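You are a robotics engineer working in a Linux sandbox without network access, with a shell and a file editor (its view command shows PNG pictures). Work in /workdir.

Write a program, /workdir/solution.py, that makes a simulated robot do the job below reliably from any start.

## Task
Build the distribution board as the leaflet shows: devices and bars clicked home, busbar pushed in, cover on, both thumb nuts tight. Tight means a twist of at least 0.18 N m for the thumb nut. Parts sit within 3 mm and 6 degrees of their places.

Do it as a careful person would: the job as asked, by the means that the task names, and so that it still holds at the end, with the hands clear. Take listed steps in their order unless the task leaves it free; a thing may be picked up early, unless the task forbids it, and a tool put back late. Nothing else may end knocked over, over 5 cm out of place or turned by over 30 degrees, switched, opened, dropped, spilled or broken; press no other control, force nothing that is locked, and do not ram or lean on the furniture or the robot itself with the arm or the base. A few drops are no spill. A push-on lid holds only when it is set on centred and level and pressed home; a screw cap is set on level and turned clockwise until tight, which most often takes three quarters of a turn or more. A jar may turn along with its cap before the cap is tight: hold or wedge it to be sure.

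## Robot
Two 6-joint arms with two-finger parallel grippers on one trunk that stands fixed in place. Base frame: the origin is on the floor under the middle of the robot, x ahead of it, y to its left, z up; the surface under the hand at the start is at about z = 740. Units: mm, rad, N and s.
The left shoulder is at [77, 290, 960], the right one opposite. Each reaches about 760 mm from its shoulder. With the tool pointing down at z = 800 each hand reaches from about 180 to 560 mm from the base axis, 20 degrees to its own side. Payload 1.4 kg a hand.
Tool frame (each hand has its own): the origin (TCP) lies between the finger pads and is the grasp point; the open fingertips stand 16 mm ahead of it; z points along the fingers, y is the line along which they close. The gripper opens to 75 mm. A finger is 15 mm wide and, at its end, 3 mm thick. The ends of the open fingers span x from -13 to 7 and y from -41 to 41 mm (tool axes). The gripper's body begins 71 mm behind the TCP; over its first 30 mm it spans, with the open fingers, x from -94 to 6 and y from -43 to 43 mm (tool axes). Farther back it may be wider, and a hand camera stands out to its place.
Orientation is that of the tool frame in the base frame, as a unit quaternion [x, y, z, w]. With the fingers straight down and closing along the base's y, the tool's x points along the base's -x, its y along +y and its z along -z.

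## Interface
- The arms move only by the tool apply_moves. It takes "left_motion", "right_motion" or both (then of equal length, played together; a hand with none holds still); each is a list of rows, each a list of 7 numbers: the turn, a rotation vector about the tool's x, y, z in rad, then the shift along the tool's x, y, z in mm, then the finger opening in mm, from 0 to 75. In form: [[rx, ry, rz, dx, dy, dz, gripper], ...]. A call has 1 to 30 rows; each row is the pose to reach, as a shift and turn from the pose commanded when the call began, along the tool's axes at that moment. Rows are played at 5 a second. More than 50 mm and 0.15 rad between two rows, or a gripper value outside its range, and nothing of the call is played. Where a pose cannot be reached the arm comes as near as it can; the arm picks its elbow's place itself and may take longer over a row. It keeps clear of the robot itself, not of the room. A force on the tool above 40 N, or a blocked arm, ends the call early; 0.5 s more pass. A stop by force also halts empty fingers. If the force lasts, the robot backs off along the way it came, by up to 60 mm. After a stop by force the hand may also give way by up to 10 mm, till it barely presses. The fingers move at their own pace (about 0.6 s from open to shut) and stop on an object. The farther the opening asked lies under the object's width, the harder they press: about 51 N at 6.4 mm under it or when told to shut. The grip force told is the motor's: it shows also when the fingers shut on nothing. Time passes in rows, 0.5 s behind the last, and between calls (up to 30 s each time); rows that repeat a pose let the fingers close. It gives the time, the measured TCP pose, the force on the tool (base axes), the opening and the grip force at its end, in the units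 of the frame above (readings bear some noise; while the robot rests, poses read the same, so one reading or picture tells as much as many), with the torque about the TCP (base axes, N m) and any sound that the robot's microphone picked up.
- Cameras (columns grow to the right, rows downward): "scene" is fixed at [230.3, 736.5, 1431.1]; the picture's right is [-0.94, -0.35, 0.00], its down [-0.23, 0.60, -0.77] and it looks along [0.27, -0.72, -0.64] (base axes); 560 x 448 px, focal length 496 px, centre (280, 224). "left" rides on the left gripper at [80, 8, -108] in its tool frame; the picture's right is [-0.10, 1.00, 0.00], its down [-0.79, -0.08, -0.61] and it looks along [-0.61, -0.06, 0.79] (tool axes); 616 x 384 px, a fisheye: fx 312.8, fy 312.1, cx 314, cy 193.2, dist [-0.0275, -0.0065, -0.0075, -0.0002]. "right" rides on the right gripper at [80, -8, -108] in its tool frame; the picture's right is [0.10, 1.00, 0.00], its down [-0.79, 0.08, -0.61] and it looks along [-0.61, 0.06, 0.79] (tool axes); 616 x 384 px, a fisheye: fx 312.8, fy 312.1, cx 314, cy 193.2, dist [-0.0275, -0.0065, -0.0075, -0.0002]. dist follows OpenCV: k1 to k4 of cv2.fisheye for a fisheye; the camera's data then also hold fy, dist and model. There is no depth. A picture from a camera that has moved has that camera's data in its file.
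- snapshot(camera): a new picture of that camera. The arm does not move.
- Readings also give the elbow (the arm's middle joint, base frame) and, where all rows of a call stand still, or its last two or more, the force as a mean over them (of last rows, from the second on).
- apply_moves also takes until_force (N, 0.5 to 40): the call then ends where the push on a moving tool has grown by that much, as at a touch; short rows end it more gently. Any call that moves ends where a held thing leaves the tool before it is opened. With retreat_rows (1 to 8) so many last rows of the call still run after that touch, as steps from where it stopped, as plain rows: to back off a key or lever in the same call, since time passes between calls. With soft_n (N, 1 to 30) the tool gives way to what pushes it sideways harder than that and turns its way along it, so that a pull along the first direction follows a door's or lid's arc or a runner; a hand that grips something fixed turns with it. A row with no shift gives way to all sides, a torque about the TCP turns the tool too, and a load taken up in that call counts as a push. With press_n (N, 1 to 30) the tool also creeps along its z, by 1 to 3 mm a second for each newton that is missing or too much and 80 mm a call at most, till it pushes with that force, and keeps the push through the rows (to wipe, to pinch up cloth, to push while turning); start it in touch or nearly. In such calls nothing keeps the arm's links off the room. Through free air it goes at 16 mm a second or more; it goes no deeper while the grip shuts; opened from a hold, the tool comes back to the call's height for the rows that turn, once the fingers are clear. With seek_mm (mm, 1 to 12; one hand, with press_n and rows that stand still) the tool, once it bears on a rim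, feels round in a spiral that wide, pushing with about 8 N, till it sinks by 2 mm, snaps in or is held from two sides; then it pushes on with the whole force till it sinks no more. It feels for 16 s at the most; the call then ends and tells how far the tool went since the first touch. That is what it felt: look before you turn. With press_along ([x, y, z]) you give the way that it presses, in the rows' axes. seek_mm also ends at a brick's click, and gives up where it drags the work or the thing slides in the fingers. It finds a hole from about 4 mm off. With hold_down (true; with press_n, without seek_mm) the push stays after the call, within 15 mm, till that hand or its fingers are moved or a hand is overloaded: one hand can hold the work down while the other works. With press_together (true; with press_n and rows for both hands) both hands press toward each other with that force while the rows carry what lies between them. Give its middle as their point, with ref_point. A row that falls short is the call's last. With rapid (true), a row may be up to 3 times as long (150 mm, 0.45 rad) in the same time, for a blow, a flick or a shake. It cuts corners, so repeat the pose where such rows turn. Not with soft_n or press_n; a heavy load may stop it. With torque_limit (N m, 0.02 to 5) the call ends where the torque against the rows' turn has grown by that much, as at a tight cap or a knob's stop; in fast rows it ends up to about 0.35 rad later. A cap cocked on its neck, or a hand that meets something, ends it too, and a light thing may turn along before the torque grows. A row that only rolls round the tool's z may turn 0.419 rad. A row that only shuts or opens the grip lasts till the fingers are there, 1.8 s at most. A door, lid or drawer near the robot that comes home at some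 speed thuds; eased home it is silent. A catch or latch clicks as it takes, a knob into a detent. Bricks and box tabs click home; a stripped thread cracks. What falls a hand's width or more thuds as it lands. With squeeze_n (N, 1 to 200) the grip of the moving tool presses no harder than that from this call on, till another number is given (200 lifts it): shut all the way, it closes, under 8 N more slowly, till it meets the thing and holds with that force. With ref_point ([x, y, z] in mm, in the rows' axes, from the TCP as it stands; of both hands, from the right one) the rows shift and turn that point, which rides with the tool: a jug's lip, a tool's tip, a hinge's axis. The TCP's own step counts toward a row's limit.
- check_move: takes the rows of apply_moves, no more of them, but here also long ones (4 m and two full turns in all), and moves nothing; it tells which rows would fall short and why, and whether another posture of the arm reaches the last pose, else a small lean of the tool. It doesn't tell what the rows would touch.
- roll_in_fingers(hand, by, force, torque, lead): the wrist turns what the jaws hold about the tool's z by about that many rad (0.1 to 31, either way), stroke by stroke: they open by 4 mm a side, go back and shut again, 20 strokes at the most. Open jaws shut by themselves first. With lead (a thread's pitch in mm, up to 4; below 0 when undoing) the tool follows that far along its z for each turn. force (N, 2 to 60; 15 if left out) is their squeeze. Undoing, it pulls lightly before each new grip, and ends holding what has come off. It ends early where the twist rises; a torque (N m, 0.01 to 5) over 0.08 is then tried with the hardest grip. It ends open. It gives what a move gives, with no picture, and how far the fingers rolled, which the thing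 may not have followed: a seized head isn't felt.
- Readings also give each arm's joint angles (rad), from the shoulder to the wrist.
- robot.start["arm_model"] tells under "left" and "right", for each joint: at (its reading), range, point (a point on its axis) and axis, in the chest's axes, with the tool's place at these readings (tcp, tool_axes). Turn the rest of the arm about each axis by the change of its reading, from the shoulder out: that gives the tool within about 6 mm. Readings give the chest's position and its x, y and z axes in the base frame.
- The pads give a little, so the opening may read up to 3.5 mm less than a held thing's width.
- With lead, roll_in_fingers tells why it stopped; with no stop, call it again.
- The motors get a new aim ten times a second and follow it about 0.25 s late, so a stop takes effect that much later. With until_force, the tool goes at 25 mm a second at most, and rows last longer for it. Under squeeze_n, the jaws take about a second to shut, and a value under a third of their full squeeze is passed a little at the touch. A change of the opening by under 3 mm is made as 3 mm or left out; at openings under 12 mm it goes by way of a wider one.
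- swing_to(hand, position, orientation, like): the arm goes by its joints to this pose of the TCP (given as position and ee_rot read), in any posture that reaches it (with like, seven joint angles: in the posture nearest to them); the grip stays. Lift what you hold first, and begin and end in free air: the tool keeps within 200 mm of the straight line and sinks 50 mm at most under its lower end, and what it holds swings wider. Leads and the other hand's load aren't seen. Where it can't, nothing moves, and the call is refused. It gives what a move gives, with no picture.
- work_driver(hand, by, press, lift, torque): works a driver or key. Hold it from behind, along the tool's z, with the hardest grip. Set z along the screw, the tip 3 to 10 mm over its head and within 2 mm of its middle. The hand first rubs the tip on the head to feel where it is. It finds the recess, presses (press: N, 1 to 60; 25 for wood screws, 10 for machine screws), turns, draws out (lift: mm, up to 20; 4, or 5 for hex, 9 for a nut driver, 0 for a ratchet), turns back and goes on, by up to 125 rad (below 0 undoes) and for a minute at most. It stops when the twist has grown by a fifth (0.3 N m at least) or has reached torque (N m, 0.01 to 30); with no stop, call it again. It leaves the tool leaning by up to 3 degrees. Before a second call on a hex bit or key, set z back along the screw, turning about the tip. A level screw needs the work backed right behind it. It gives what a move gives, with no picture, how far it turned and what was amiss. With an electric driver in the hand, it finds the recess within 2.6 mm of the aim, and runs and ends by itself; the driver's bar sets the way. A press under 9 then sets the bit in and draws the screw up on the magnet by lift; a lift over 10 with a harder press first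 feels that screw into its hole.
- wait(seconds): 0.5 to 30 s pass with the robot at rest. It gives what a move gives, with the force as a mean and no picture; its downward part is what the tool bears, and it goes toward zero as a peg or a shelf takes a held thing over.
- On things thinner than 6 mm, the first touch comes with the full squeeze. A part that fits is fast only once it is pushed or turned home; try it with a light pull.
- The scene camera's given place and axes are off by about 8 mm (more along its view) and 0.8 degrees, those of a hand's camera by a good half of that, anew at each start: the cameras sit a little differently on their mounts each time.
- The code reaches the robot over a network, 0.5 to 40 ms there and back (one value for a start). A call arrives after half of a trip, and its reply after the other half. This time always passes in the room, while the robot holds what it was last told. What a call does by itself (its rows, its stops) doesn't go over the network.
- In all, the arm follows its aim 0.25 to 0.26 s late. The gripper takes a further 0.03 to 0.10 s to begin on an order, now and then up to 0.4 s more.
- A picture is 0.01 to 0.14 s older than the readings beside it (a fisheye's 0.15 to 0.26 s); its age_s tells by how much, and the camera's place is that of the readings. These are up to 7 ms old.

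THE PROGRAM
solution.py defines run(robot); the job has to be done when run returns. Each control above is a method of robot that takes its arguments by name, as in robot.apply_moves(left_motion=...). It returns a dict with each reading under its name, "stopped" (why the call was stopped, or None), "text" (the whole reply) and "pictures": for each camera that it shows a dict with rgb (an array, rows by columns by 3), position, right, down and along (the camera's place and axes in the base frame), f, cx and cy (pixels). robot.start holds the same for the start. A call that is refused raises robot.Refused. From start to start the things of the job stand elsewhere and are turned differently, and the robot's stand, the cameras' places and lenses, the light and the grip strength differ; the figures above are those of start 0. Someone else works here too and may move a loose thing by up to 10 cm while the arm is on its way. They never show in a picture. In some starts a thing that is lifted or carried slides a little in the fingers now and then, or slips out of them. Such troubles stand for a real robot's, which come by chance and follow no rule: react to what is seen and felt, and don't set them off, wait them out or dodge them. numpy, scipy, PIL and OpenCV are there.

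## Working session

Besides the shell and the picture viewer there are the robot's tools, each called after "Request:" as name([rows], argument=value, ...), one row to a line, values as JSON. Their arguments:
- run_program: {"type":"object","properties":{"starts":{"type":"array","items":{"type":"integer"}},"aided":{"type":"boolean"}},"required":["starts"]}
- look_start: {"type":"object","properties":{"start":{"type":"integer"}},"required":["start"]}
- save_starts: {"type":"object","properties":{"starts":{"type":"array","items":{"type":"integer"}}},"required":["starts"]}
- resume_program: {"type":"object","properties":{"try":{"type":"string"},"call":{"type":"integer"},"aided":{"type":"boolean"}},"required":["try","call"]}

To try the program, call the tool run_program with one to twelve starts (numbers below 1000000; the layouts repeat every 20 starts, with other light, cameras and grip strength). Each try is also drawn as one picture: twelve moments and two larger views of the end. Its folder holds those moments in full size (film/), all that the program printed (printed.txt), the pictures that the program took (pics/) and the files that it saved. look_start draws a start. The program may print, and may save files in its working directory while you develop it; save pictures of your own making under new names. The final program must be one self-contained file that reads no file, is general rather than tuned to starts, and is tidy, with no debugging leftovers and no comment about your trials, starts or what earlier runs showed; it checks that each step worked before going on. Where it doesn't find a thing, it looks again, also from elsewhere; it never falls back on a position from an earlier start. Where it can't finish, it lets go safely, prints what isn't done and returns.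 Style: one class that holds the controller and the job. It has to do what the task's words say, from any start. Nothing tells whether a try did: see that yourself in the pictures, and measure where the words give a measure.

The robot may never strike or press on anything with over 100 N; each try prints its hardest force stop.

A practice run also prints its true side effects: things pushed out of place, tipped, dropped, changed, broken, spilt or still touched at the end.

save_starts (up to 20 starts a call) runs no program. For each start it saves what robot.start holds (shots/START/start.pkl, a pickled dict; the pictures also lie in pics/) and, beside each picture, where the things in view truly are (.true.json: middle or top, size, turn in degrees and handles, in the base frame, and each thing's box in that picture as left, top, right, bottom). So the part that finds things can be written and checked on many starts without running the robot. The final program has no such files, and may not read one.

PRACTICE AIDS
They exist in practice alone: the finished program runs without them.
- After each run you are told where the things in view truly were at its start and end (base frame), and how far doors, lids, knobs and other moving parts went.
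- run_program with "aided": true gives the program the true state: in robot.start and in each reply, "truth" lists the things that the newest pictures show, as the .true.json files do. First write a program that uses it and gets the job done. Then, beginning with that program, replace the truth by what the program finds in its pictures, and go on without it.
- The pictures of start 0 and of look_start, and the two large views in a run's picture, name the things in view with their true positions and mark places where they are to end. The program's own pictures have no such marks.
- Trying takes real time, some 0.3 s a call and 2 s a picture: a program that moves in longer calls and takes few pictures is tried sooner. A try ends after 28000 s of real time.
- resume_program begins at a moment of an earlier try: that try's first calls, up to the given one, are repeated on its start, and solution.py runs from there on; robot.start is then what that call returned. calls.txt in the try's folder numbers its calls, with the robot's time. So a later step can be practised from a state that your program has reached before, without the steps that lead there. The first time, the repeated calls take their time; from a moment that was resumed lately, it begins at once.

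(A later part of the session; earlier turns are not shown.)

```bash
cd /workdir; cat src/a_geom.py src/b_models.py
```

```text
import functools
import itertools
from types import SimpleNamespace as Record

import cv2
import numpy as np
from scipy import ndimage
from scipy.spatial.transform import Rotation

# ---------------------------------------------------------------- poses (4 x 4, mm)

X, Y, Z = np.eye(3)


def turn(axis, degrees):
    """Pose that turns about an axis through the origin."""
    return twist(np.r_[0, 0, 0, np.radians(degrees) * np.asarray(axis, float)])


def shift(x=0.0, y=0.0, z=0.0):
    pose = np.eye(4)
    pose[:3, 3] = x, y, z
    return pose


def twist(step):
    """Pose from a shift followed by a rotation vector."""
    pose = shift(*step[:3])
    pose[:3, :3] = cv2.Rodrigues(np.array(step[3:], float))[0]
    return pose


def untwist(pose):
    return np.concatenate([pose[..., :3, 3], Rotation.from_matrix(pose[..., :3, :3]).as_rotvec()], -1)


def frame(axes, origin):
    pose = shift(*origin)
    pose[:3, :3] = Rotation.from_matrix(axes).as_matrix()
    return pose


def inverse(pose):
    return np.linalg.inv(pose)


def carry(pose, points):
    return np.asarray(points, float) @ pose[:3, :3].T + pose[:3, 3]


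def apart(one, other):
    """Distance in mm and angle in degrees between two poses."""
    cosine = (np.trace(one[:3, :3].T @ other[:3, :3]) - 1) / 2
    return np.linalg.norm(one[:3, 3] - other[:3, 3]), np.degrees(np.arccos(np.clip(cosine, -1, 1)))


def dot(one, other):
    return (one * other).sum(-1)


def unit(vectors):
    return vectors / (np.linalg.norm(vectors, axis=-1, keepdims=True) + 1e-12)


# ---------------------------------------------------------------- fisheye lens


def lens_of(picture):
    return Record(focal=np.array([picture["f"], picture["fy"]]), centre=np.array([picture["cx"], picture["cy"]]),
                  dist=np.array(picture["dist"]), size=picture["rgb"].shape[1::-1])


def bend(lens, angle):
    square = angle * angle
    k = lens.dist
    return 1 + square * (k[0] + square * (k[1] + square * (k[2] + square * k[3])))


def project(lens, points):
    """Pixels of points that are given in the camera's frame."""
    radius = np.hypot(points[..., 0], points[..., 1]) + 1e-9
    angle = np.minimum(np.arctan2(radius, points[..., 2]), 1.35)
    return points[..., :2] * (angle * bend(lens, angle) / radius)[..., None] * lens.focal + lens.centre - 0.5


def rays(lens, pixels):
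    """Directions in the camera's frame of pixels."""
    flat = (np.asarray(pixels, float) + 0.5 - lens.centre) / lens.focal
    radius = np.linalg.norm(flat, axis=-1) + 1e-9
    angle = radius
    for _ in range(6):
        angle = np.minimum(radius / bend(lens, angle), 1.35)
    return np.concatenate([flat * (np.sin(angle) / radius)[..., None], np.cos(angle)[..., None]], -1)


# ---------------------------------------------------------------- shapes made of painted boxes


def box(paint, x, y, z, pose=None):
    """A box from its ranges; a single number stands for a range around zero."""
    ranges = np.array([r if np.iterable(r) else (-r, r) for r in (x, y, z)], float)
    middle = (np.eye(4) if pose is None else pose) @ shift(*ranges.mean(1))
    return [(paint, middle, np.abs(ranges[:, 1] - ranges[:, 0]) / 2)]


def prism(paint, sides, radius, z, pose=None):
    """A regular prism along z with the given corner radius, as crossed boxes."""
    pose = np.eye(4) if pose is None else pose
    half = np.pi / sides
    return [piece for k in range(sides // 2) for piece in
            box(paint, radius * np.cos(half), radius * np.sin(half), z, pose @ turn(Z, 360 * k / sides))]


def shape(pieces, spacing=2.0):
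    """Collects boxes and samples the creases and paint borders of their union."""
    form = Record(paint=np.array([PAINTS.index(p[0]) for p in pieces]), half=np.array([p[2] for p in pieces]),
                  centre=np.array([p[1][:3, 3] for p in pieces]), axes=np.array([p[1][:3, :3] for p in pieces]))
    samples = []
    for index, (_, pose, half) in enumerate(pieces):
        for along, one, other in itertools.product(range(3), (-1, 1), (-1, 1)):
            if half[along] < 0.6:
                continue
            count = max(1, int(2 * half[along] / spacing))
            a, b = (along + 1) % 3, (along + 2) % 3
            corner = pose[:3, 3] + one * half[a] * pose[:3, a] + other * half[b] * pose[:3, b]
            for step in ((np.arange(count) + 0.5) / count * 2 - 1) * half[along]:
                samples.append([corner + step * pose[:3, along], pose[:3, along], one * pose[:3, a],
                                other * pose[:3, b], [index, a * 2 + (one > 0), b * 2 + (other > 0)]])
    samples = np.array(samples)
    point, _, a, b = samples[:, :4].transpose(1, 0, 2)
    inner, side_a, side_b, outer = (paint_at(form, point + 0.02 * (i * a + j * b))
                                    for i, j in ((-1, -1), (1, -1), (-1, 1), (1, 1)))
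    flat = (outer < 0) & (((side_a == inner) & (side_b < 0)) | ((side_b == inner) & (side_a < 0)))
    buried = (side_a >= 0) & (side_b >= 0) & (outer >= 0)
    samples = samples[~flat & ~buried]
    _, first = np.unique(np.round(samples[:, 0] / 0.7), axis=0, return_index=True)
    form.points, form.tangents, form.source = samples[first, 0], samples[first, 1], samples[first, 4].astype(int)
    corners = np.array(list(itertools.product((-1, 1), repeat=3)))
    form.corners = (np.einsum("bij,bkj->bki", form.axes, corners * form.half[:, None]) + form.centre[:, None])
    form.low, form.high = form.corners.min((0, 1)), form.corners.max((0, 1))
    form.solid = form.half.min(1) > 0.3
    return form


def joined(items):
    """One shape from several (shape, pose) pairs."""
    firsts = np.cumsum([0] + [len(form.half) for form, _ in items])
    parts = [dict(paint=form.paint, half=form.half, solid=form.solid, centre=carry(pose, form.centre),
                  axes=pose[:3, :3] @ form.axes, points=carry(pose, form.points), tangents=form.tangents @ pose[:3, :3].T,
                  source=form.source + (first, 0, 0)) for (form, pose), first in zip(items, firsts)]
    whole = Record(**{key: np.concatenate([part[key] for part in parts]) for key in parts[0]})
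    whole.low, whole.high = whole.points.min(0), whole.points.max(0)
    return whole


def gaps(form, points):
    """Signed distances of points (rows) to each box (columns)."""
    local = np.abs(points @ form.axes.T - (form.centre[:, None] @ form.axes).T) - form.half.T[:, None]
    return np.sqrt((np.maximum(local, 0) ** 2).sum(0)) + np.minimum(local.max(0), 0)


def paint_at(form, points):
    inside = gaps(form, points) < 0
    last = inside.shape[1] - 1 - inside[:, ::-1].argmax(1)
    return np.where(inside.any(1), form.paint[last], -1)


def cast(form, pose, directions):
    """Range, paint and normal where rays from the origin first meet a shape at a pose."""
    axes = (pose[:3, :3] @ form.axes).astype(np.float32)
    start = -np.einsum("bi,bij->jb", carry(pose, form.centre), axes).astype(np.float32)[:, None]
    slope = directions.astype(np.float32) @ axes.transpose(2, 1, 0)
    slope[np.abs(slope) < 1e-7] = 1e-7
    middle, reach = -start / slope, form.half.T.astype(np.float32)[:, None] / np.abs(slope)
    entry = middle - reach
    near = entry.max(0)
    near[(near > (middle + reach).min(0)) | (near < 0)] = np.inf
    rows, hit = np.arange(len(directions)), near.argmin(1)
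    face = entry[:, rows, hit].argmax(0)
    normal = -np.sign(slope[face, rows, hit])[:, None] * axes[hit, :, face]
    return near[rows, hit], form.paint[hit], normal
# ---------------------------------------------------------------- the board and its parts
# Board frame: x along the rail to the right, y away from the robot, z up from the plate. Parts have the same axes.

COLOURS = {
    "table": (185, 135, 90), "plate": (170, 173, 172), "steel": (190, 190, 190), "slate": (75, 75, 76),
    "grey": (135, 135, 136), "black": (48, 47, 46), "white": (225, 220, 208), "red": (190, 42, 38),
    "blue": (48, 85, 175), "green": (45, 135, 60), "yellow": (215, 175, 40), "orange": (235, 120, 35),
    "brown": (120, 68, 42), "brass": (195, 150, 60), "copper": (190, 105, 55),
}
PAINTS = list(COLOURS)
TABLE_TOP = 740.0
PLATE = 8.0


def rim(paint, x, y, z, wall):
    """Four walls around an opening, from their outer ranges."""
    return (box(paint, x, (y[0], y[0] + wall), z) + box(paint, x, (y[1] - wall, y[1]), z)
            + box(paint, (x[0], x[0] + wall), y, z) + box(paint, (x[1] - wall, x[1]), y, z))


def board_pieces():
    pieces = box("plate", 150, 85, (-PLATE, 0)) + box("steel", (-104.5, 118), 17.3, (0, 7))
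    pieces += box("slate", (-114, -104.5), 25.5, (0, 35))
    for x in range(-90, 100, 25):
        pieces += box("slate", (x - 7, x + 7), 3, (6.9, 7.1))
    for x in (-29, 55):
        pieces += box("slate", (x - 6, x + 6), (-78, -40), (0, 20))
    for side in (-1, 1):
        pieces += rim("black", sorted((24 * side, 86.5 * side)), (53.8, 74.2), (0, 3.5), 2.8)
        pieces += prism("steel", 6, 7.5, (0, 49), shift(133 * side) @ turn(Z, 30))
        pieces += box("steel", 2.4, 2.4, (49, 65), shift(133 * side))
    return pieces


BOARD = shape(board_pieces())
TABLE = shape(box("table", (100, 1000), 900, (TABLE_TOP - 50, TABLE_TOP)), spacing=500)
CLUTTER = shape(box("table", (100, 1000), 900, (0, TABLE_TOP + 80)), spacing=500)  # where parts not yet found may be
LEAFLET_STAND = shape(box("white", (0, 150), 212, (0, 330), turn(Y, 25.7)), spacing=500)
TRUNK = shape(box("grey", (-200, 172), 440, (0, 862)) + box("grey", (-4, 124), (236, 364), (0, 1030))
              + box("grey", (-4, 124), (-364, -236), (0, 1030)), spacing=500)


def rail_body(paint, half_width, half_length=38, height=46):
    """A housing with the notch that takes the rail."""
    return (box(paint, half_width, half_length, (5, height)) + box(paint, half_width, (-half_length, -18), (0, 5))
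            + box(paint, half_width, (18, half_length), (0, 5)))


def device_pieces(half_width, nose, lever):
    half_lever = half_width - 3.4
    return (rail_body("white", half_width) + box(nose, half_width - 0.3, 22.3, (46, 68))
            + box("black", half_lever - 0.6, (-15, 1), (67.9, 68.2)) + box(lever, half_lever, (-15.6, -9.3), (68, 75))
            + box("white", half_width - 1.2, (10.5, 19.8), (67.9, 68.2)))


def hold(axis, width, x=(0,), y=(0,), z=(0,)):
    """A way to take a part: the line along which the fingers close, the width there, and places for the pads."""
    return axis, width, list(itertools.product(x, y, z))


def entry(depth, button=None, way=-Z, aside=(0, 0, 0), lead=8):
    """How a part goes into its seat: the way, how far before the seat it engages, the side that is free,
    and how much earlier it has to be in line. A part that has to click has a spot that a fingertip may press."""
    return Record(depth=depth, button=button, way=way, aside=np.array(aside, float), lead=depth + lead)


def rail_entry(button):
    return entry(5, button, aside=(1, 0.25, 0), lead=18)


def kind(name, pieces, fitting, holds, stances, twins=1, mark=None):
    """A sort of part. Stances are the ways it can rest on the table, and twins is its symmetry about z."""
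    form = shape(pieces)
    return Record(name=name, grips=None, form=form, entry=fitting, holds=holds, mark=mark, middle=(form.low + form.high) / 2,
                  stances=[shift(z=-carry(stance, form.corners)[..., 2].min()) @ stance for stance in stances],
                  twins=[turn(Z, 360 * k / twins) for k in range(twins)])


def housing_holds(half_width):
    return [hold(X, 2 * half_width, y=(-24, 0, 24), z=(34,)), hold(Z, 46, np.array([-4, 0, 4]) * (half_width // 8), (-33, 33), (23,))]


def device(name, half_width, nose, lever, extra=()):
    holds = [hold(Y, 44.6, x=np.arange(-6.0, 6.1, 3) * (half_width // 8), z=(59.5, 62)), hold(X, 2 * half_width, z=(56,))]
    return kind(name, device_pieces(half_width, nose, lever) + list(extra), rail_entry((-3 * (half_width > 9), 10, 68)),
                holds + housing_holds(half_width), [UPRIGHT, *ON_SIDE, *ON_END], mark=CLIP)


def breaker(colour):
    return device(colour + " breaker", 8.8, colour, "grey" if colour == "black" else "black")


def terminal_bar(name, colour):
    return kind(name, box(colour, 28, 7, (0, 15.5)) + box("brass", 25, 3.4, (15.5, 21.5)), entry(3.5, (0, 0, 22.5)),
                [hold(X, 56, y=(-5, -2.5, 0, 2.5, 5), z=(8, 12, 16)), hold(Z, 21.5, (-12, 0, 12), (-5, -3, 3, 5), (10.7,)),
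                 hold(Y, 14, z=(11, 15))], [UPRIGHT, turn(X, 90)], twins=2)


UPRIGHT, UPSIDE_DOWN = np.eye(4), turn(X, 180)
ON_SIDE, ON_END = [turn(Y, -90), turn(Y, 90)], [turn(X, 90), turn(X, -90)]
# Small yellow or green marks tell which way round a part lies: their poses, and the turns that keep the part's outline.
CLIP = Record(pose=shift(0, -39.6, 1.5) @ turn(X, 90), flips=[UPRIGHT, turn(Z, 180)])
WINDOW = Record(pose=shift(z=32) @ turn(Z, 90), flips=[shift(z=16) @ turn(X, 90 * k) @ shift(z=-16) for k in range(4)])

MAIN_SWITCH = device("main switch", 17.7, "red", "red")
LEAKAGE_BREAKER = device("earth leakage breaker", 17.7, "white", "blue", box("orange", (5, 14), (3, 9), (68, 70.3)))
YELLOW, BLUE, GREEN, BLACK = (breaker(colour) for colour in ("yellow", "blue", "green", "black"))
NEUTRAL_BAR, EARTH_BAR = terminal_bar("neutral bar", "blue"), terminal_bar("earth bar", "green")
SOCKET = kind("arrester socket", rail_body("white", 8.8)
              + [piece for side in (-1, 1) for piece in box("grey", 8.8, sorted((17.8 * side, 22 * side)), (46, 62))
                 + box("grey", sorted((7 * side, 8.8 * side)), 17.8, (46, 54.5))],
              rail_entry((0, 0, 46)), [hold(Y, 44, x=(-6, -3, 0, 3, 6), z=(57, 59))] + housing_holds(8.8),
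              [UPRIGHT, *ON_SIDE, *ON_END, UPSIDE_DOWN], mark=CLIP)
END_STOP = kind("end stop", rail_body("brown", 4.9, 26, 34), rail_entry((0.5, 0, 34)),
                [hold(Y, 52, x=(-8, -5, -2, 0, 2, 5, 8), z=(17, 25)), hold(Z, 29, (5, 7), z=(19.5,)), hold(X, 9.8, z=(22,))],
                [UPRIGHT, ON_SIDE[0], UPSIDE_DOWN], twins=2)
CARTRIDGE = kind("arrester cartridge", box("orange", 6.3, 17, (0, 32)) + box("green", 3.5, 7, (31.9, 32.2)), entry(16, (0, 0, 32)),
                 [hold(Y, 34, x=(-6, -3, 0, 3, 6), z=(16, 26, 29)), hold(Z, 32, x=(-5, -3, 3, 5), z=(16,)), hold(X, 12.6, z=(20, 24))],
                 [UPRIGHT, ON_SIDE[0], *ON_END, UPSIDE_DOWN], twins=2, mark=WINDOW)
BUSBAR = kind("busbar", box("grey", 63, 5, (0, 14)) + box("grey", 8, (-24, -5), (0, 14))
              + [piece for x in range(-54, 55, 18) for piece in box("copper", (x - 3, x + 3), (5, 16), (6, 8))],
              entry(11, way=Y, aside=Z), [hold(X, 16, y=(-16, -19), z=(9, 11, 13)), hold(Y, 29, y=(-9.5,), z=(17,))], [UPRIGHT])
COVER = kind("cover", [piece for side in (-1, 1) for piece in box("white", 147, sorted((23.5 * side, 58 * side)), (0, 2.5))
                       + box("white", sorted((105 * side, 147 * side)), 23.5, (0, 2.5))
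                       + box("slate", 23, sorted((42.5 * side, 53.5 * side)), (2.5, 22.5))
                       + box("yellow", sorted((28 * side, 143 * side)), (-55, -45), (2.4, 2.6))],
             entry(31), [hold(Y, 11, y=(-48, 48), z=(14,)), hold(X, 46, y=(-48, 48), z=(14,))], [UPRIGHT])
STUD_TOP = 13.5  # how far a stud stands out of the cover
NUT = kind("thumb nut", prism("black", 12, 13.1, (1.5, 12.5)) + prism("brass", 6, 6, (0, 1.5)), entry(STUD_TOP),
           [hold(turn(Z, angle)[:3, 1], 25.3, z=(9.5, 11.5) if angle % 90 else (3, 6, 9.5, 11.5)) for angle in range(0, 180, 30)],
           [UPRIGHT, UPSIDE_DOWN, ON_END[0]], twins=12)

# The leaflet's steps: each part with its seat on the board.
RAIL_LEVEL = 2.0
LEAFLET = [(NEUTRAL_BAR, shift(-55.2, 64)), (EARTH_BAR, shift(55.2, 64)),
           (MAIN_SWITCH, shift(-86.5, 0, RAIL_LEVEL)), (LEAKAGE_BREAKER, shift(-50.5, 0, RAIL_LEVEL)),
           *((sort, shift(-23.5 + 18 * k, 0, RAIL_LEVEL)) for k, sort in enumerate((YELLOW, BLUE, GREEN, BLUE, BLACK, GREEN))),
           (SOCKET, shift(84.5, 0, RAIL_LEVEL)), (END_STOP, shift(98.5, 0, RAIL_LEVEL)),
           (CARTRIDGE, shift(84.5, 0, RAIL_LEVEL + 46)), (BUSBAR, shift(12.5, -43, 20)), (COVER, shift(z=49)),
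           (NUT, shift(-133, 0, 51.5)), (NUT, shift(133, 0, 51.5))]
```

```bash
cd /workdir; cat src/c_vision.py src/d_arm.py
```

```text
# ---------------------------------------------------------------- the gripper, in the tool frame

FINGER_FRONT = 6.5
FINGER = np.array([[16, -4.5, 2.2], [14, -6.5, 3.0], [2, -17.3, 5.1], [-10, -25.2, 7.2], [-46, -50.5, 22.0],
                   [-52, -58, 23.0], [-65, -92, 23.5]])  # sections: z, rear x, thickness
PAD_GIVE = 2.1  # how far shut fingers press into each other


def finger_sections(opening, side):
    return np.array([[(x, side * (opening / 2 + y), z) for x in (rear, FINGER_FRONT) for y in (0, thick)]
                     for z, rear, thick in FINGER])


def gripper_mask(lens, mount, opening):
    """Pixels that show neither the gripper nor the dark rim of the lens."""
    hidden = np.zeros(lens.size[::-1], np.uint8)
    lumps = [[(x, y + d, z) for x in (-90, -40, 0) for d in (0, 11) for z in (-62, -100)] for y in range(-44, 44, 11)]
    lumps.append([(x, y - opening / 2, z) for x in (-12, 7) for y in (-23, 0, 36) for z in (-58, -75)])
    for side in (-1, 1):
        sections = finger_sections(opening, side)
        lumps += [np.vstack(pair) for pair in zip(sections, sections[1:])]
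    for lump in lumps:
        pixels = project(lens, carry(inverse(mount), lump))
        cv2.fillConvexPoly(hidden, cv2.convexHull(np.round(pixels).astype(np.int32)), 1)
    rim = np.ones_like(hidden)
    cv2.circle(rim, tuple(int(c) for c in lens.centre), int(lens.focal[0] * 0.985), 0, -1)
    return cv2.dilate(hidden | rim, np.ones((5, 5), np.uint8), borderValue=1) == 0


# ---------------------------------------------------------------- colours and edges


def tones(rgb):
    """Log brightness and two log colour ratios."""
    red, green, blue = np.moveaxis(np.log(np.asarray(rgb, np.float32) + 14), -1, 0)
    return np.stack([(red + green + blue) / 3, 2 * (red - green), 1.2 * (red + green - 2 * blue) / 2], -1)


EDGE_WEIGHT = 0.3  # neighbouring samples of an edge err alike, so each counts little
PAINT_TONES = tones([COLOURS[name] for name in PAINTS])


def sample(image, pixels):
    pixels = np.asarray(pixels, np.float32)
    flat = pixels.reshape(-1, 2)
    padded = np.vstack([flat, np.zeros((-len(flat) % 1024, 2), np.float32)]).reshape(-1, 1024, 2)
    values = cv2.remap(image, padded, None, cv2.INTER_LINEAR, borderMode=cv2.BORDER_REPLICATE)
    return values.reshape(padded.size // 2, -1)[:len(flat)].reshape(pixels.shape[:-1] + image.shape[2:])


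def in_sight(view, pixels):
    column, row = np.round(np.moveaxis(pixels, -1, 0)).astype(int)
    return view.clear[np.clip(row, 0, view.clear.shape[0] - 1), np.clip(column, 0, view.clear.shape[1] - 1)]


def cast_scene(scene, directions):
    """Like cast, for a list of (shape, pose in the camera's frame); rays that miss get the table's paint."""
    count = len(directions)
    reach, paint, normal = np.full(count, np.inf), np.zeros(count, int), np.zeros((count, 3))
    owner = np.full(count, -1)
    for index, (form, pose) in enumerate(scene):
        middle = carry(pose, (form.low + form.high) / 2)
        aimed = np.flatnonzero(np.linalg.norm(np.cross(directions, middle), axis=1)
                               < np.linalg.norm(form.high - form.low) / 2)
        if len(aimed):
            near, colour, facing = cast(form, pose, directions[aimed])
            first = near < reach[aimed]
            rows = aimed[first]
            reach[rows], paint[rows], normal[rows], owner[rows] = near[first], colour[first], facing[first], index
    return reach, paint, normal, owner


def visible_edges(view, form, pose, others=(), spacing=3.0):
    """The edge samples of a shape that the view should show, with the contrast to expect across them."""
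    points = carry(pose, form.points)
    pixels = project(view.lens, points)
    ahead = project(view.lens, points + form.tangents @ pose[:3, :3].T) - pixels
    length = np.linalg.norm(ahead, axis=1)
    across = unit(ahead)[:, ::-1] * (1, -1)
    keep = np.flatnonzero(in_sight(view, pixels) & (length * np.linalg.norm(points, axis=1) > 90))
    offsets = np.array([-2.2, -0.3, 0.3, 2.2])
    cells = np.c_[np.round(pixels[keep] / spacing), form.source[keep]].astype(int)
    keep = keep[np.unique(cells @ np.array([1, 1 << 10, 1 << 20, 1 << 28, 1 << 31]), return_index=True)[1]]
    if not len(keep):
        return Record(index=keep, across=np.zeros((0, 2)), contrast=np.zeros((0, 3)), trust=np.zeros(0))
    probes = pixels[keep, None] + offsets[:, None] * across[keep, None]
    reach, paint, normal, owner = (v.reshape(len(keep), 4, *v.shape[1:]) for v in
                                   cast_scene([(form, pose), *others], rays(view.lens, probes).reshape(-1, 3)))
    distance = np.linalg.norm(points[keep], axis=1)

    def alike(i, j):
        return (paint[:, i] == paint[:, j]) & ((normal[:, i] * normal[:, j]).sum(1) > 0.7) & (owner[:, i] == owner[:, j])

    close = np.abs(reach[:, 1:3] - distance[:, None]) < 0.012 * distance[:, None] + 0.5
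    shown = close.any(1) & (reach[:, 1:3].min(1) > 0.975 * distance - 1) & ~alike(1, 2)
    painted = paint[:, 1] != paint[:, 2]
    wide = np.where(painted, (paint[:, 0] == paint[:, 1]) & (paint[:, 2] == paint[:, 3]), alike(0, 1) & alike(2, 3))
    shown &= wide & in_sight(view, probes).all(1)
    contrast = PAINT_TONES[paint[:, 2]] - PAINT_TONES[paint[:, 1]]
    trust = np.where(np.linalg.norm(contrast, axis=1) > 0.3, 1.0, 0.5)
    return Record(index=keep[shown], across=across[keep[shown]], contrast=contrast[shown], trust=trust[shown])


def edge_strength(step, contrast):
    """How well changes of tone fit the expected contrasts."""
    light, hue = contrast[..., 0], np.linalg.norm(contrast[..., 1:], axis=-1)
    along = (step[..., 1:] * unit(contrast[..., 1:])).sum(-1)
    bright = np.where(np.abs(light) > 0.6, np.maximum(step[..., 0] * np.sign(light), 0),
                      np.abs(step[..., 0]) * np.where(hue > 0.45, 0.5, 0.8))
    return np.where(hue > 0.45, np.maximum(along + np.minimum(bright, np.maximum(3 * along + 0.1, 0)), 0),
                    bright * np.exp(-np.linalg.norm(step[..., 1:], axis=-1) ** 2 / (0.1 + 2 * hue + bright) ** 2))


def find_edges(view, pixels, across, contrast, reach):
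    """Offsets along the normals to the best fitting edges of the picture, and their strengths from 0 to 1."""
    steps = np.arange(-reach - 1.5, reach + 1.6, 0.5)
    line = pixels[:, None] + steps[:, None] * across[:, None]
    along = across[:, None, ::-1] * (1.2, -1.2)
    profile = (sample(view.smooth, line) + sample(view.smooth, line + along) + sample(view.smooth, line - along)) / 3
    tone = tones(profile)
    strength = edge_strength(tone[:, 4:] - tone[:, :-4], contrast[:, None]) * in_sight(view, line[:, 2:-2])
    steps = steps[3:-3]
    peak = (strength[:, 1:-1] >= strength[:, :-2]) & (strength[:, 1:-1] > strength[:, 2:])
    merit = peak * strength[:, 1:-1] / (strength[:, 1:-1] + 0.25) * np.exp(-0.5 * (steps / reach) ** 2)
    best, rows = merit.argmax(1), np.arange(len(pixels))
    found = strength[rows, best + 1] * (merit[rows, best] > 0)
    # The place of the edge is taken from the plain colours, where blur is symmetric.
    change = profile[:, 4:] - profile[:, :-4]
    slope = np.maximum((change * unit(change[rows, best + 1])[:, None]).sum(-1), 0)
    window = np.clip(best[:, None] + 1 + np.arange(-3, 4), 0, slope.shape[1] - 1)
    weight = slope[rows[:, None], window]
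    weight = np.maximum(weight - 0.5 * weight.max(1, keepdims=True), 0) + 1e-6
    offset = (weight * (window - 1)).sum(1) / weight.sum(1) * 0.5 + steps[0]
    return offset, found ** 2 / (found ** 2 + 0.08 ** 2)


def pixel_slopes(lens, points, across):
    """Change of the pixels along their normals per shift (mm) and turn (rad) of points in the camera's frame."""
    here = project(lens, points)
    slide = np.stack([((project(lens, points + 0.05 * axis) - here) * across).sum(1) / 0.05 for axis in (X, Y, Z)], 1)
    return np.c_[slide, np.cross(points, slide)]


def adjoint(pose):
    """Turns a small shift and turn in a pose's own frame into one in the outer frame."""
    matrix = np.kron(np.eye(2), pose[:3, :3])
    matrix[:3, 3:] = np.cross(pose[:3, 3], pose[:3, :3].T).T
    return matrix


def edge_terms(view, form, pose, edges, reach):
    """Slopes (per step in the shape's own frame), offsets and weights that pull a shape onto the picture's edges."""
    if len(edges.index) < 3:
        return np.zeros((0, 6)), np.zeros(0), np.zeros(0)
    points = carry(pose, form.points[edges.index])
    offset, strength = find_edges(view, project(view.lens, points), edges.across, edges.contrast, reach)
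    return pixel_slopes(view.lens, points, edges.across) @ adjoint(pose), offset, strength * edges.trust


def robust(miss, scale):
    return 1 / (1 + (miss / scale) ** 2) ** 2


def firmness(frame_in_shape, millimetres, degrees):
    """How firmly a shape's pose is known, from its spreads along and about the axes of some frame."""
    weights = np.r_[np.broadcast_to(millimetres, 3), np.radians(np.broadcast_to(degrees, 3))] ** -2.0
    change = adjoint(inverse(frame_in_shape))
    return (change.T * weights) @ change


def fit_pose(views, form, pose, reaches, others=(), firm=None, expected=None):
    """Pulls a shape onto the edges of some pictures, against a firmness that holds it to an expected pose.
    Also tells how many of its edges were found, and how firmly they fix it."""
    firm = firmness(np.eye(4), 30, 10) if firm is None else firm
    for reach in reaches:
        terms, wanted = [], 10
        for view in views:
            into = inverse(view.camera)
            edges = visible_edges(view, form, into @ pose, [(other, into @ place) for other, place in others])
            terms.append(edge_terms(view, form, into @ pose, edges, reach))
            wanted += edges.trust.sum()
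        slopes, offsets, weights = (np.concatenate(column) for column in zip(*terms))
        back = np.zeros(6) if expected is None else untwist(inverse(pose) @ expected)
        step = np.zeros(6)
        for widen in (1.5, 1.5, 1, 1, 1):
            pull = weights * robust(slopes @ step - offsets, widen * max(reach / 2, 0.8))
            sharpness = EDGE_WEIGHT * (slopes.T * pull) @ slopes + firm
            step = np.linalg.solve(sharpness, EDGE_WEIGHT * (slopes.T * pull) @ offsets + firm @ back)
        pose = pose @ twist(step)
    return Record(pose=pose, score=pull.sum() / wanted, count=wanted, firm=sharpness)


def finger_outline(opening):
    """Points on the outline of the fingers as their camera sees it, with its direction and outward side."""
    opening = opening if opening > 1 else -PAD_GIVE
    depths = np.arange(15.0, -44, -2)
    rear, thick = (np.interp(-depths, -FINGER[:, 0], FINGER[:, column]) for column in (1, 2))
    samples = []
    for side in (-1, 1):
        lines = [(np.c_[0 * depths + FINGER_FRONT, side * (opening / 2 + thick), depths], side * Y)]
        if opening > 40:
            lines.append((np.c_[rear, 0 * depths + side * opening / 2, depths][1:], -X))
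        for line, outward in lines:
            samples += [(p, t, outward) for p, t in zip(line, unit(np.gradient(line, axis=0)))]
        samples += [((FINGER_FRONT, side * (opening / 2 + 1.1), FINGER[0, 0]), Y, Z)] * 4
    return np.array(samples).transpose(1, 0, 2)


def fit_mount(views, nominal):
    """The camera's true place on the tool, from the outline of the fingers in its pictures."""
    prior = np.diag(np.array([5, 5, 8, 0.008, 0.008, 0.008]) ** -2.0)
    tool = inverse(nominal)
    for reach in (24, 20, 14, 10, 6, 4, 3, 2, 2):
        terms = []
        for view in views:
            points, tangents, outward = finger_outline(view.opening)
            pixels, ahead, beyond = (project(view.lens, carry(tool, points + 0.1 * d)) for d in (0, tangents, outward))
            across = unit(ahead - pixels)[:, ::-1] * (1, -1)
            across *= np.sign(dot(beyond - pixels, across))[:, None]
            terms.append((pixel_slopes(view.lens, carry(tool, points), across),
                          *find_edges(view, pixels, across, np.tile(X, (len(points), 1)), reach)))
        slopes, offsets, weights = (np.concatenate(column) for column in zip(*terms))
        step = np.zeros(6)
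        for _ in range(5):
            pull = weights * robust(slopes @ step - offsets, max(reach / 2, 0.8))
            step = np.linalg.solve((slopes.T * pull) @ slopes + prior,
                                   (slopes.T * pull) @ offsets - prior @ untwist(tool @ nominal))
        tool = twist(step) @ tool
    return inverse(tool), pull.mean()


def rough_board_poses(view):
    """Likely poses of the board, from where the picture shows grey amid the table's colour."""
    tone = tones(view.smooth)
    warmth = np.clip((tone[..., 1] + tone[..., 2] - 0.45) / 0.25, -1, 1).astype(np.float32)
    ring = np.array([(x, y) for x in np.linspace(-1, 1, 13) for y in (-1, 1)]
                    + [(x, y) for x in (-1, 1) for y in np.linspace(-0.75, 0.75, 6)])
    points = np.vstack([np.c_[ring * (142, 77), 0 * ring[:, 0]], np.c_[ring * (160, 95), 0 * ring[:, 0] - PLATE]])
    places = np.array([(x, y, TABLE_TOP + PLATE) for x in range(380, 620, 6) for y in range(-220, 140, 6)])
    found = []
    for yaw in range(-114, -64, 3):
        pixels = project(view.lens, carry(inverse(view.camera), carry(turn(Z, yaw), points) + places[:, None]))
        score = (sample(warmth, pixels) * in_sight(view, pixels)) @ np.repeat((-1, 1), len(ring))
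        found.append((score.max(), shift(*places[score.argmax()]) @ turn(Z, yaw)))
    return [pose for _, pose in sorted(found, key=lambda entry: -entry[0])[:3]]
# ---------------------------------------------------------------- the arm
# Its angles are: heading, shoulder, elbow, wrist pitch, wrist sway and roll.

JOINTS = [0, 1, 3, 4, 5, 6]
STIFFNESS = np.array([80e3, 80e3, 80e3, 10e3, 10e3, 10e3])  # N mm per rad
# How far the readings may be off: joint offsets, sag of shoulder, pitch and sway, the arm's foot, the tool.
ERROR_SPREAD = np.r_[np.radians([1.0, 0.7, 0.7, 4.0, 1.5, 4.0, 0.4, 0.9, 0.7]),
                     4.0, 4.0, 4.0, np.radians([0.5, 0.5, 0.01]), 1.5, 1.5, 2.0, np.radians([0.5, 0.5, 0.5])]


def chain_of(model, chest):
    """The measures and angle limits of an arm from the robot's model of it."""
    point, axis = np.array(model["point"])[JOINTS] + chest, np.array(model["axis"])[JOINTS]
    tool = frame(np.transpose(model["tool_axes"]), model["tcp"] + chest)
    wrist = point[5] + axis[5] * (axis[5] @ (point[4] - point[5]))
    chain = Record(foot=np.r_[point[0, :2], point[1, 2]], lead=np.linalg.norm((point[1] - point[0])[:2]),
                   links=np.linalg.norm(np.diff([*point[1:4], wrist], axis=0), axis=1),
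                   wrist=carry(inverse(tool), wrist))
    angles = angles_of(chain, tool)
    nudged = tool_pose(chain, angles + 0.01 * np.eye(6))
    sense = np.sign((untwist(nudged @ inverse(tool))[:, 3:] * axis).sum(1))
    travel = np.array(model["range"])[JOINTS] - np.array(model["at"])[JOINTS, None]
    chain.limits = np.sort(angles[:, None] + sense[:, None] * travel).T
    return chain


def joint_points(chain, angles):
    """Places of shoulder, elbow, pitch joint and wrist."""
    heading, slopes = angles[..., :1], np.cumsum(angles[..., 1:4], -1)[..., None]
    outward = np.cos(heading) * X + np.sin(heading) * Y
    links = chain.links[:, None] * (np.sin(slopes) * outward[..., None, :] + np.cos(slopes) * Z)
    return np.cumsum(np.concatenate([(chain.foot + chain.lead * outward)[..., None, :], links], -2), -2)


def tool_pose(chain, angles):
    points = joint_points(chain, angles)
    heading, sway, roll = angles[..., :1], angles[..., 4:5], angles[..., 5:]
    side, link = np.cos(heading) * Y - np.sin(heading) * X, unit(points[..., 3, :] - points[..., 2, :])
    back, ahead = np.cross(side, link), np.cos(sway) * link + np.sin(sway) * side
    front = np.cos(roll) * back + np.sin(roll) * np.cross(ahead, back)
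    pose = np.zeros(angles.shape[:-1] + (4, 4)) + np.eye(4)
    pose[..., :3, :3] = np.stack([front, np.cross(ahead, front), ahead], -1)
    pose[..., :3, 3] = points[..., 3, :] - pose[..., :3, :3] @ chain.wrist
    return pose


def angles_of(chain, pose):
    """The inverse of tool_pose; out of reach the arm comes out stretched."""
    wrist = pose[..., :3, :3] @ chain.wrist + pose[..., :3, 3] - chain.foot
    front, ahead = pose[..., :3, 0], pose[..., :3, 2]
    outward = unit(wrist * (1, 1, 0))
    side = np.cross(Z, outward)
    link = unit(ahead - dot(ahead, side)[..., None] * side)
    joint = wrist - chain.links[2] * link
    far, high, (upper, fore) = dot(joint, outward) - chain.lead, joint[..., 2], chain.links[:2]
    elbow = np.arccos(np.clip((far ** 2 + high ** 2 - upper ** 2 - fore ** 2) / (2 * upper * fore), -1, 1))
    shoulder = np.arctan2(far, high) - np.arctan2(fore * np.sin(elbow), upper + fore * np.cos(elbow))
    pitch = np.pi - np.arctan2(dot(link, outward), -link[..., 2]) - shoulder - elbow
    back = np.cross(side, link)
    return np.stack([np.arctan2(outward[..., 1], outward[..., 0]), shoulder, elbow, pitch,
                     np.arcsin(dot(ahead, side)), np.arctan2(dot(front, np.cross(ahead, back)), dot(front, back))], -1)


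def slack(chain, angles):
    """Radians to the nearest joint limit; a nearly stretched elbow counts as one."""
    room = np.minimum(angles - chain.limits[0], chain.limits[1] - angles).min(-1)
    return np.minimum(room, angles[..., 2] - 0.3)


def joint_errors(errors, angles):
    loads = np.sin([angles[..., 1] - 0.6, angles[..., 1:4].sum(-1), angles[..., 4]])
    return errors[:6] + np.moveaxis(loads, 0, -1) * errors[6:9] @ np.eye(6)[[1, 3, 4]]


def foot_error(chain, errors):
    return shift(*chain.foot) @ twist(errors[9:15]) @ shift(*-chain.foot)


def true_pose(chain, errors, angles):
    """Where the tool really is when the motors read these angles."""
    return foot_error(chain, errors) @ tool_pose(chain, angles + joint_errors(errors, angles)) @ twist(errors[15:])


def motor_angles(chain, errors, pose):
    """The inverse of true_pose."""
    angles = angles_of(chain, inverse(foot_error(chain, errors)) @ pose @ inverse(twist(errors[15:])))
    return angles - joint_errors(errors, angles - joint_errors(errors, angles))


def aim_beyond(chain, errors, angles, point, force):
    """How far the soft motors must aim beyond some angles for a point of the tool to exert a force."""
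    points = true_pose(chain, errors, angles + 1e-4 * np.eye(7, 6)) @ np.r_[point, 1]
    return (points[:6] - points[6])[:, :3] / 1e-4 @ force / STIFFNESS


def calibrate(arms, board):
    """Fits both arms' errors to their sightings of the board, and returns the board's pose."""
    size = len(ERROR_SPREAD)
    for _ in range(4):
        matrix = np.diag(np.r_[1e-4, 1e-4, 1, np.tile(ERROR_SPREAD ** -2, len(arms))])
        pull = -np.concatenate([np.zeros(3)] + [arm.errors / ERROR_SPREAD ** 2 for arm in arms])
        for number, arm in enumerate(arms):
            if not arm.sightings:
                continue
            angles, seen, whiten = (np.array(column) for column in zip(*arm.sightings))

            def misses(errors, pose):
                steps = untwist(inverse(pose) @ true_pose(arm.chain, errors, angles) @ arm.mount @ seen)
                return (whiten @ steps[..., None])[..., 0]

            miss = misses(arm.errors, board)
            slopes = np.stack([misses(arm.errors, board @ twist(step)) - miss for step in 1e-4 * np.eye(6)[[0, 1, 5]]]
                              + [misses(arm.errors + step, board) - miss for step in 1e-4 * np.eye(size)], -1) / 1e-4
            weighted = slopes / np.sqrt(1 + dot(miss, miss) / 25)[:, None, None]
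            rows = np.r_[0:3, 3 + number * size + np.arange(size)]
            matrix[np.ix_(rows, rows)] += np.einsum("nki,nkj->ij", weighted, slopes)
            pull[rows] -= np.einsum("nki,nk->i", weighted, miss)
        step = np.linalg.solve(matrix, pull)
        board = board @ twist([step[0], step[1], 0, 0, 0, step[2]])
        for arm, change in zip(arms, step[3:].reshape(-1, size)):
            arm.errors = arm.errors + change
    return board


# ---------------------------------------------------------------- keeping clear of things

HOVER = 45.0  # how far the fingers stand back from a grip for the last look
SPARE = 10.0  # how much wider than a part the fingers open


@functools.cache
def finger_balls(opening):
    """Points (x, y, z, 0) on both fingers."""
    depths = np.r_[16:-12:-4.0, -14:-66:-8.0]
    rear, thick = (np.interp(-depths, -FINGER[:, 0], FINGER[:, column]) for column in (1, 2))
    return np.array([(x, side * (opening / 2 + y), z, 0) for side in (-1, 1) for z, r, t in zip(depths, rear, thick)
                     for x in np.linspace(r, FINGER_FRONT, 3 + int(-r / 12)) for y in (0, t)])


def hand_balls(camera):
    """Balls (x, y, z, radius) that cover the gripper's body, its motor and the camera."""
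    body = [(x, y, z, 10) for x in np.linspace(-85, -5, 6) for y in np.linspace(-35, 35, 5) for z in (-73, -88)]
    body += [(x, y, -54, 2) for x in (-91, -74) for y in np.linspace(-48, 48, 9)]
    motor = [(-44, 0, z, 32) for z in (-115, -140)]
    return np.array(body + motor + [(87, camera[1], -117, 19)] + [(x, 0, -118, 10) for x in (0, 20, 40, 60)])


def arm_balls(chain, angles):
    """Balls in the base frame that cover the forearm and the wrist."""
    points = joint_points(chain, angles)
    blend = np.array([[0, 1, 0, 0], [0, 0.7, 0.3, 0], [0, 0.45, 0.55, 0], [0, 0.2, 0.8, 0], [0, 0, 1, 0], [0, 0, 0, 1]])
    side = np.cos(angles[0]) * Y - np.sin(angles[0]) * X
    motor = points[3] + 55 * np.cross(unit(points[3] - points[2]), side)
    return np.c_[np.vstack([blend @ points, motor]), [45, 40, 40, 40, 45, 42, 42]]


def carry_balls(pose, balls):
    return np.c_[carry(pose, balls[:, :3]), balls[:, 3]]


def swept(balls):
    """Balls that ride on the tool, along its way to a grip."""
    return np.vstack([balls - (0, 0, back, 0) for back in (0, HOVER / 2, HOVER)])


def solids_of(items):
    """All the solid boxes of some (shape, pose) pairs."""
    return Record(centre=np.vstack([carry(pose, form.centre[form.solid]) for form, pose in items]),
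                  axes=np.vstack([pose[:3, :3] @ form.axes[form.solid] for form, pose in items]),
                  half=np.vstack([form.half[form.solid] for form, _ in items]))


def clearance(solids, balls, enough=25.0):
    """The least gap between balls and solids, if it is less than enough."""
    low, high = (balls[:, :3] - balls[:, 3:]).min(0), (balls[:, :3] + balls[:, 3:]).max(0)
    extent = (np.abs(solids.axes) @ solids.half[..., None])[..., 0] + enough
    near = ((solids.centre + extent > low) & (solids.centre - extent < high)).all(1)
    if not near.any():
        return enough
    nearby = Record(centre=solids.centre[near], axes=solids.axes[near], half=solids.half[near])
    return min(enough, (gaps(nearby, balls[:, :3]) - balls[:, 3:]).min())


# ---------------------------------------------------------------- ways to hold a part

PAD = np.array([-1.0, 0, 9])  # the middle of a fingertip's pad
TIP = np.array([1.0, 0, 16])
PAD_POINTS = np.array([(x, 0, z) for z in np.arange(15.0, -12, -2) for x in np.arange(6.0, -26, -2)
                       if x > np.interp(-z, -FINGER[:, 0], FINGER[:, 1])])


def grips_of(sort):
    """Tool poses in a part's frame that hold it, with their widths and a cost that grows as the pads touch less."""
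    grips = []
    own = solids_of([(sort.form, np.eye(4))])
    for axis, width, places in sort.holds:
        ahead = -X if axis[2] else -Z
        square = frame(np.c_[np.cross(axis, ahead), axis, ahead], (0, 0, 0))
        balls = swept(np.vstack([finger_balls(width + SPARE), hand_balls((0, 0, 0))]))
        for place, pitch, flip in itertools.product(places, range(-180, 180, 5), (0, 180)):
            pose = shift(*place) @ turn(axis, pitch) @ square @ turn(Z, flip) @ shift(*-PAD)
            touch = min((gaps(own, carry(pose, PAD_POINTS + side * (width / 2 - 1) * Y)).min(1) < 0).sum()
                        for side in (-1, 1))
            room = clearance(own, carry_balls(pose, balls), SPARE / 2) if touch >= 10 else 0
            if room > 1.5:
                grips.append((pose, width, (25 / touch) ** 2 + (3 / room) ** 3))
    poses, widths, costs = (np.array(column) for column in zip(*grips))
    return Record(poses=poses, widths=widths, costs=costs)


def penalty(room, least, easy):
    """A cost that is 1 where there is easy room, and endless where there is less than the least."""
    return np.where(room > least, (easy / np.maximum(room, least)) ** 2, np.inf)
```

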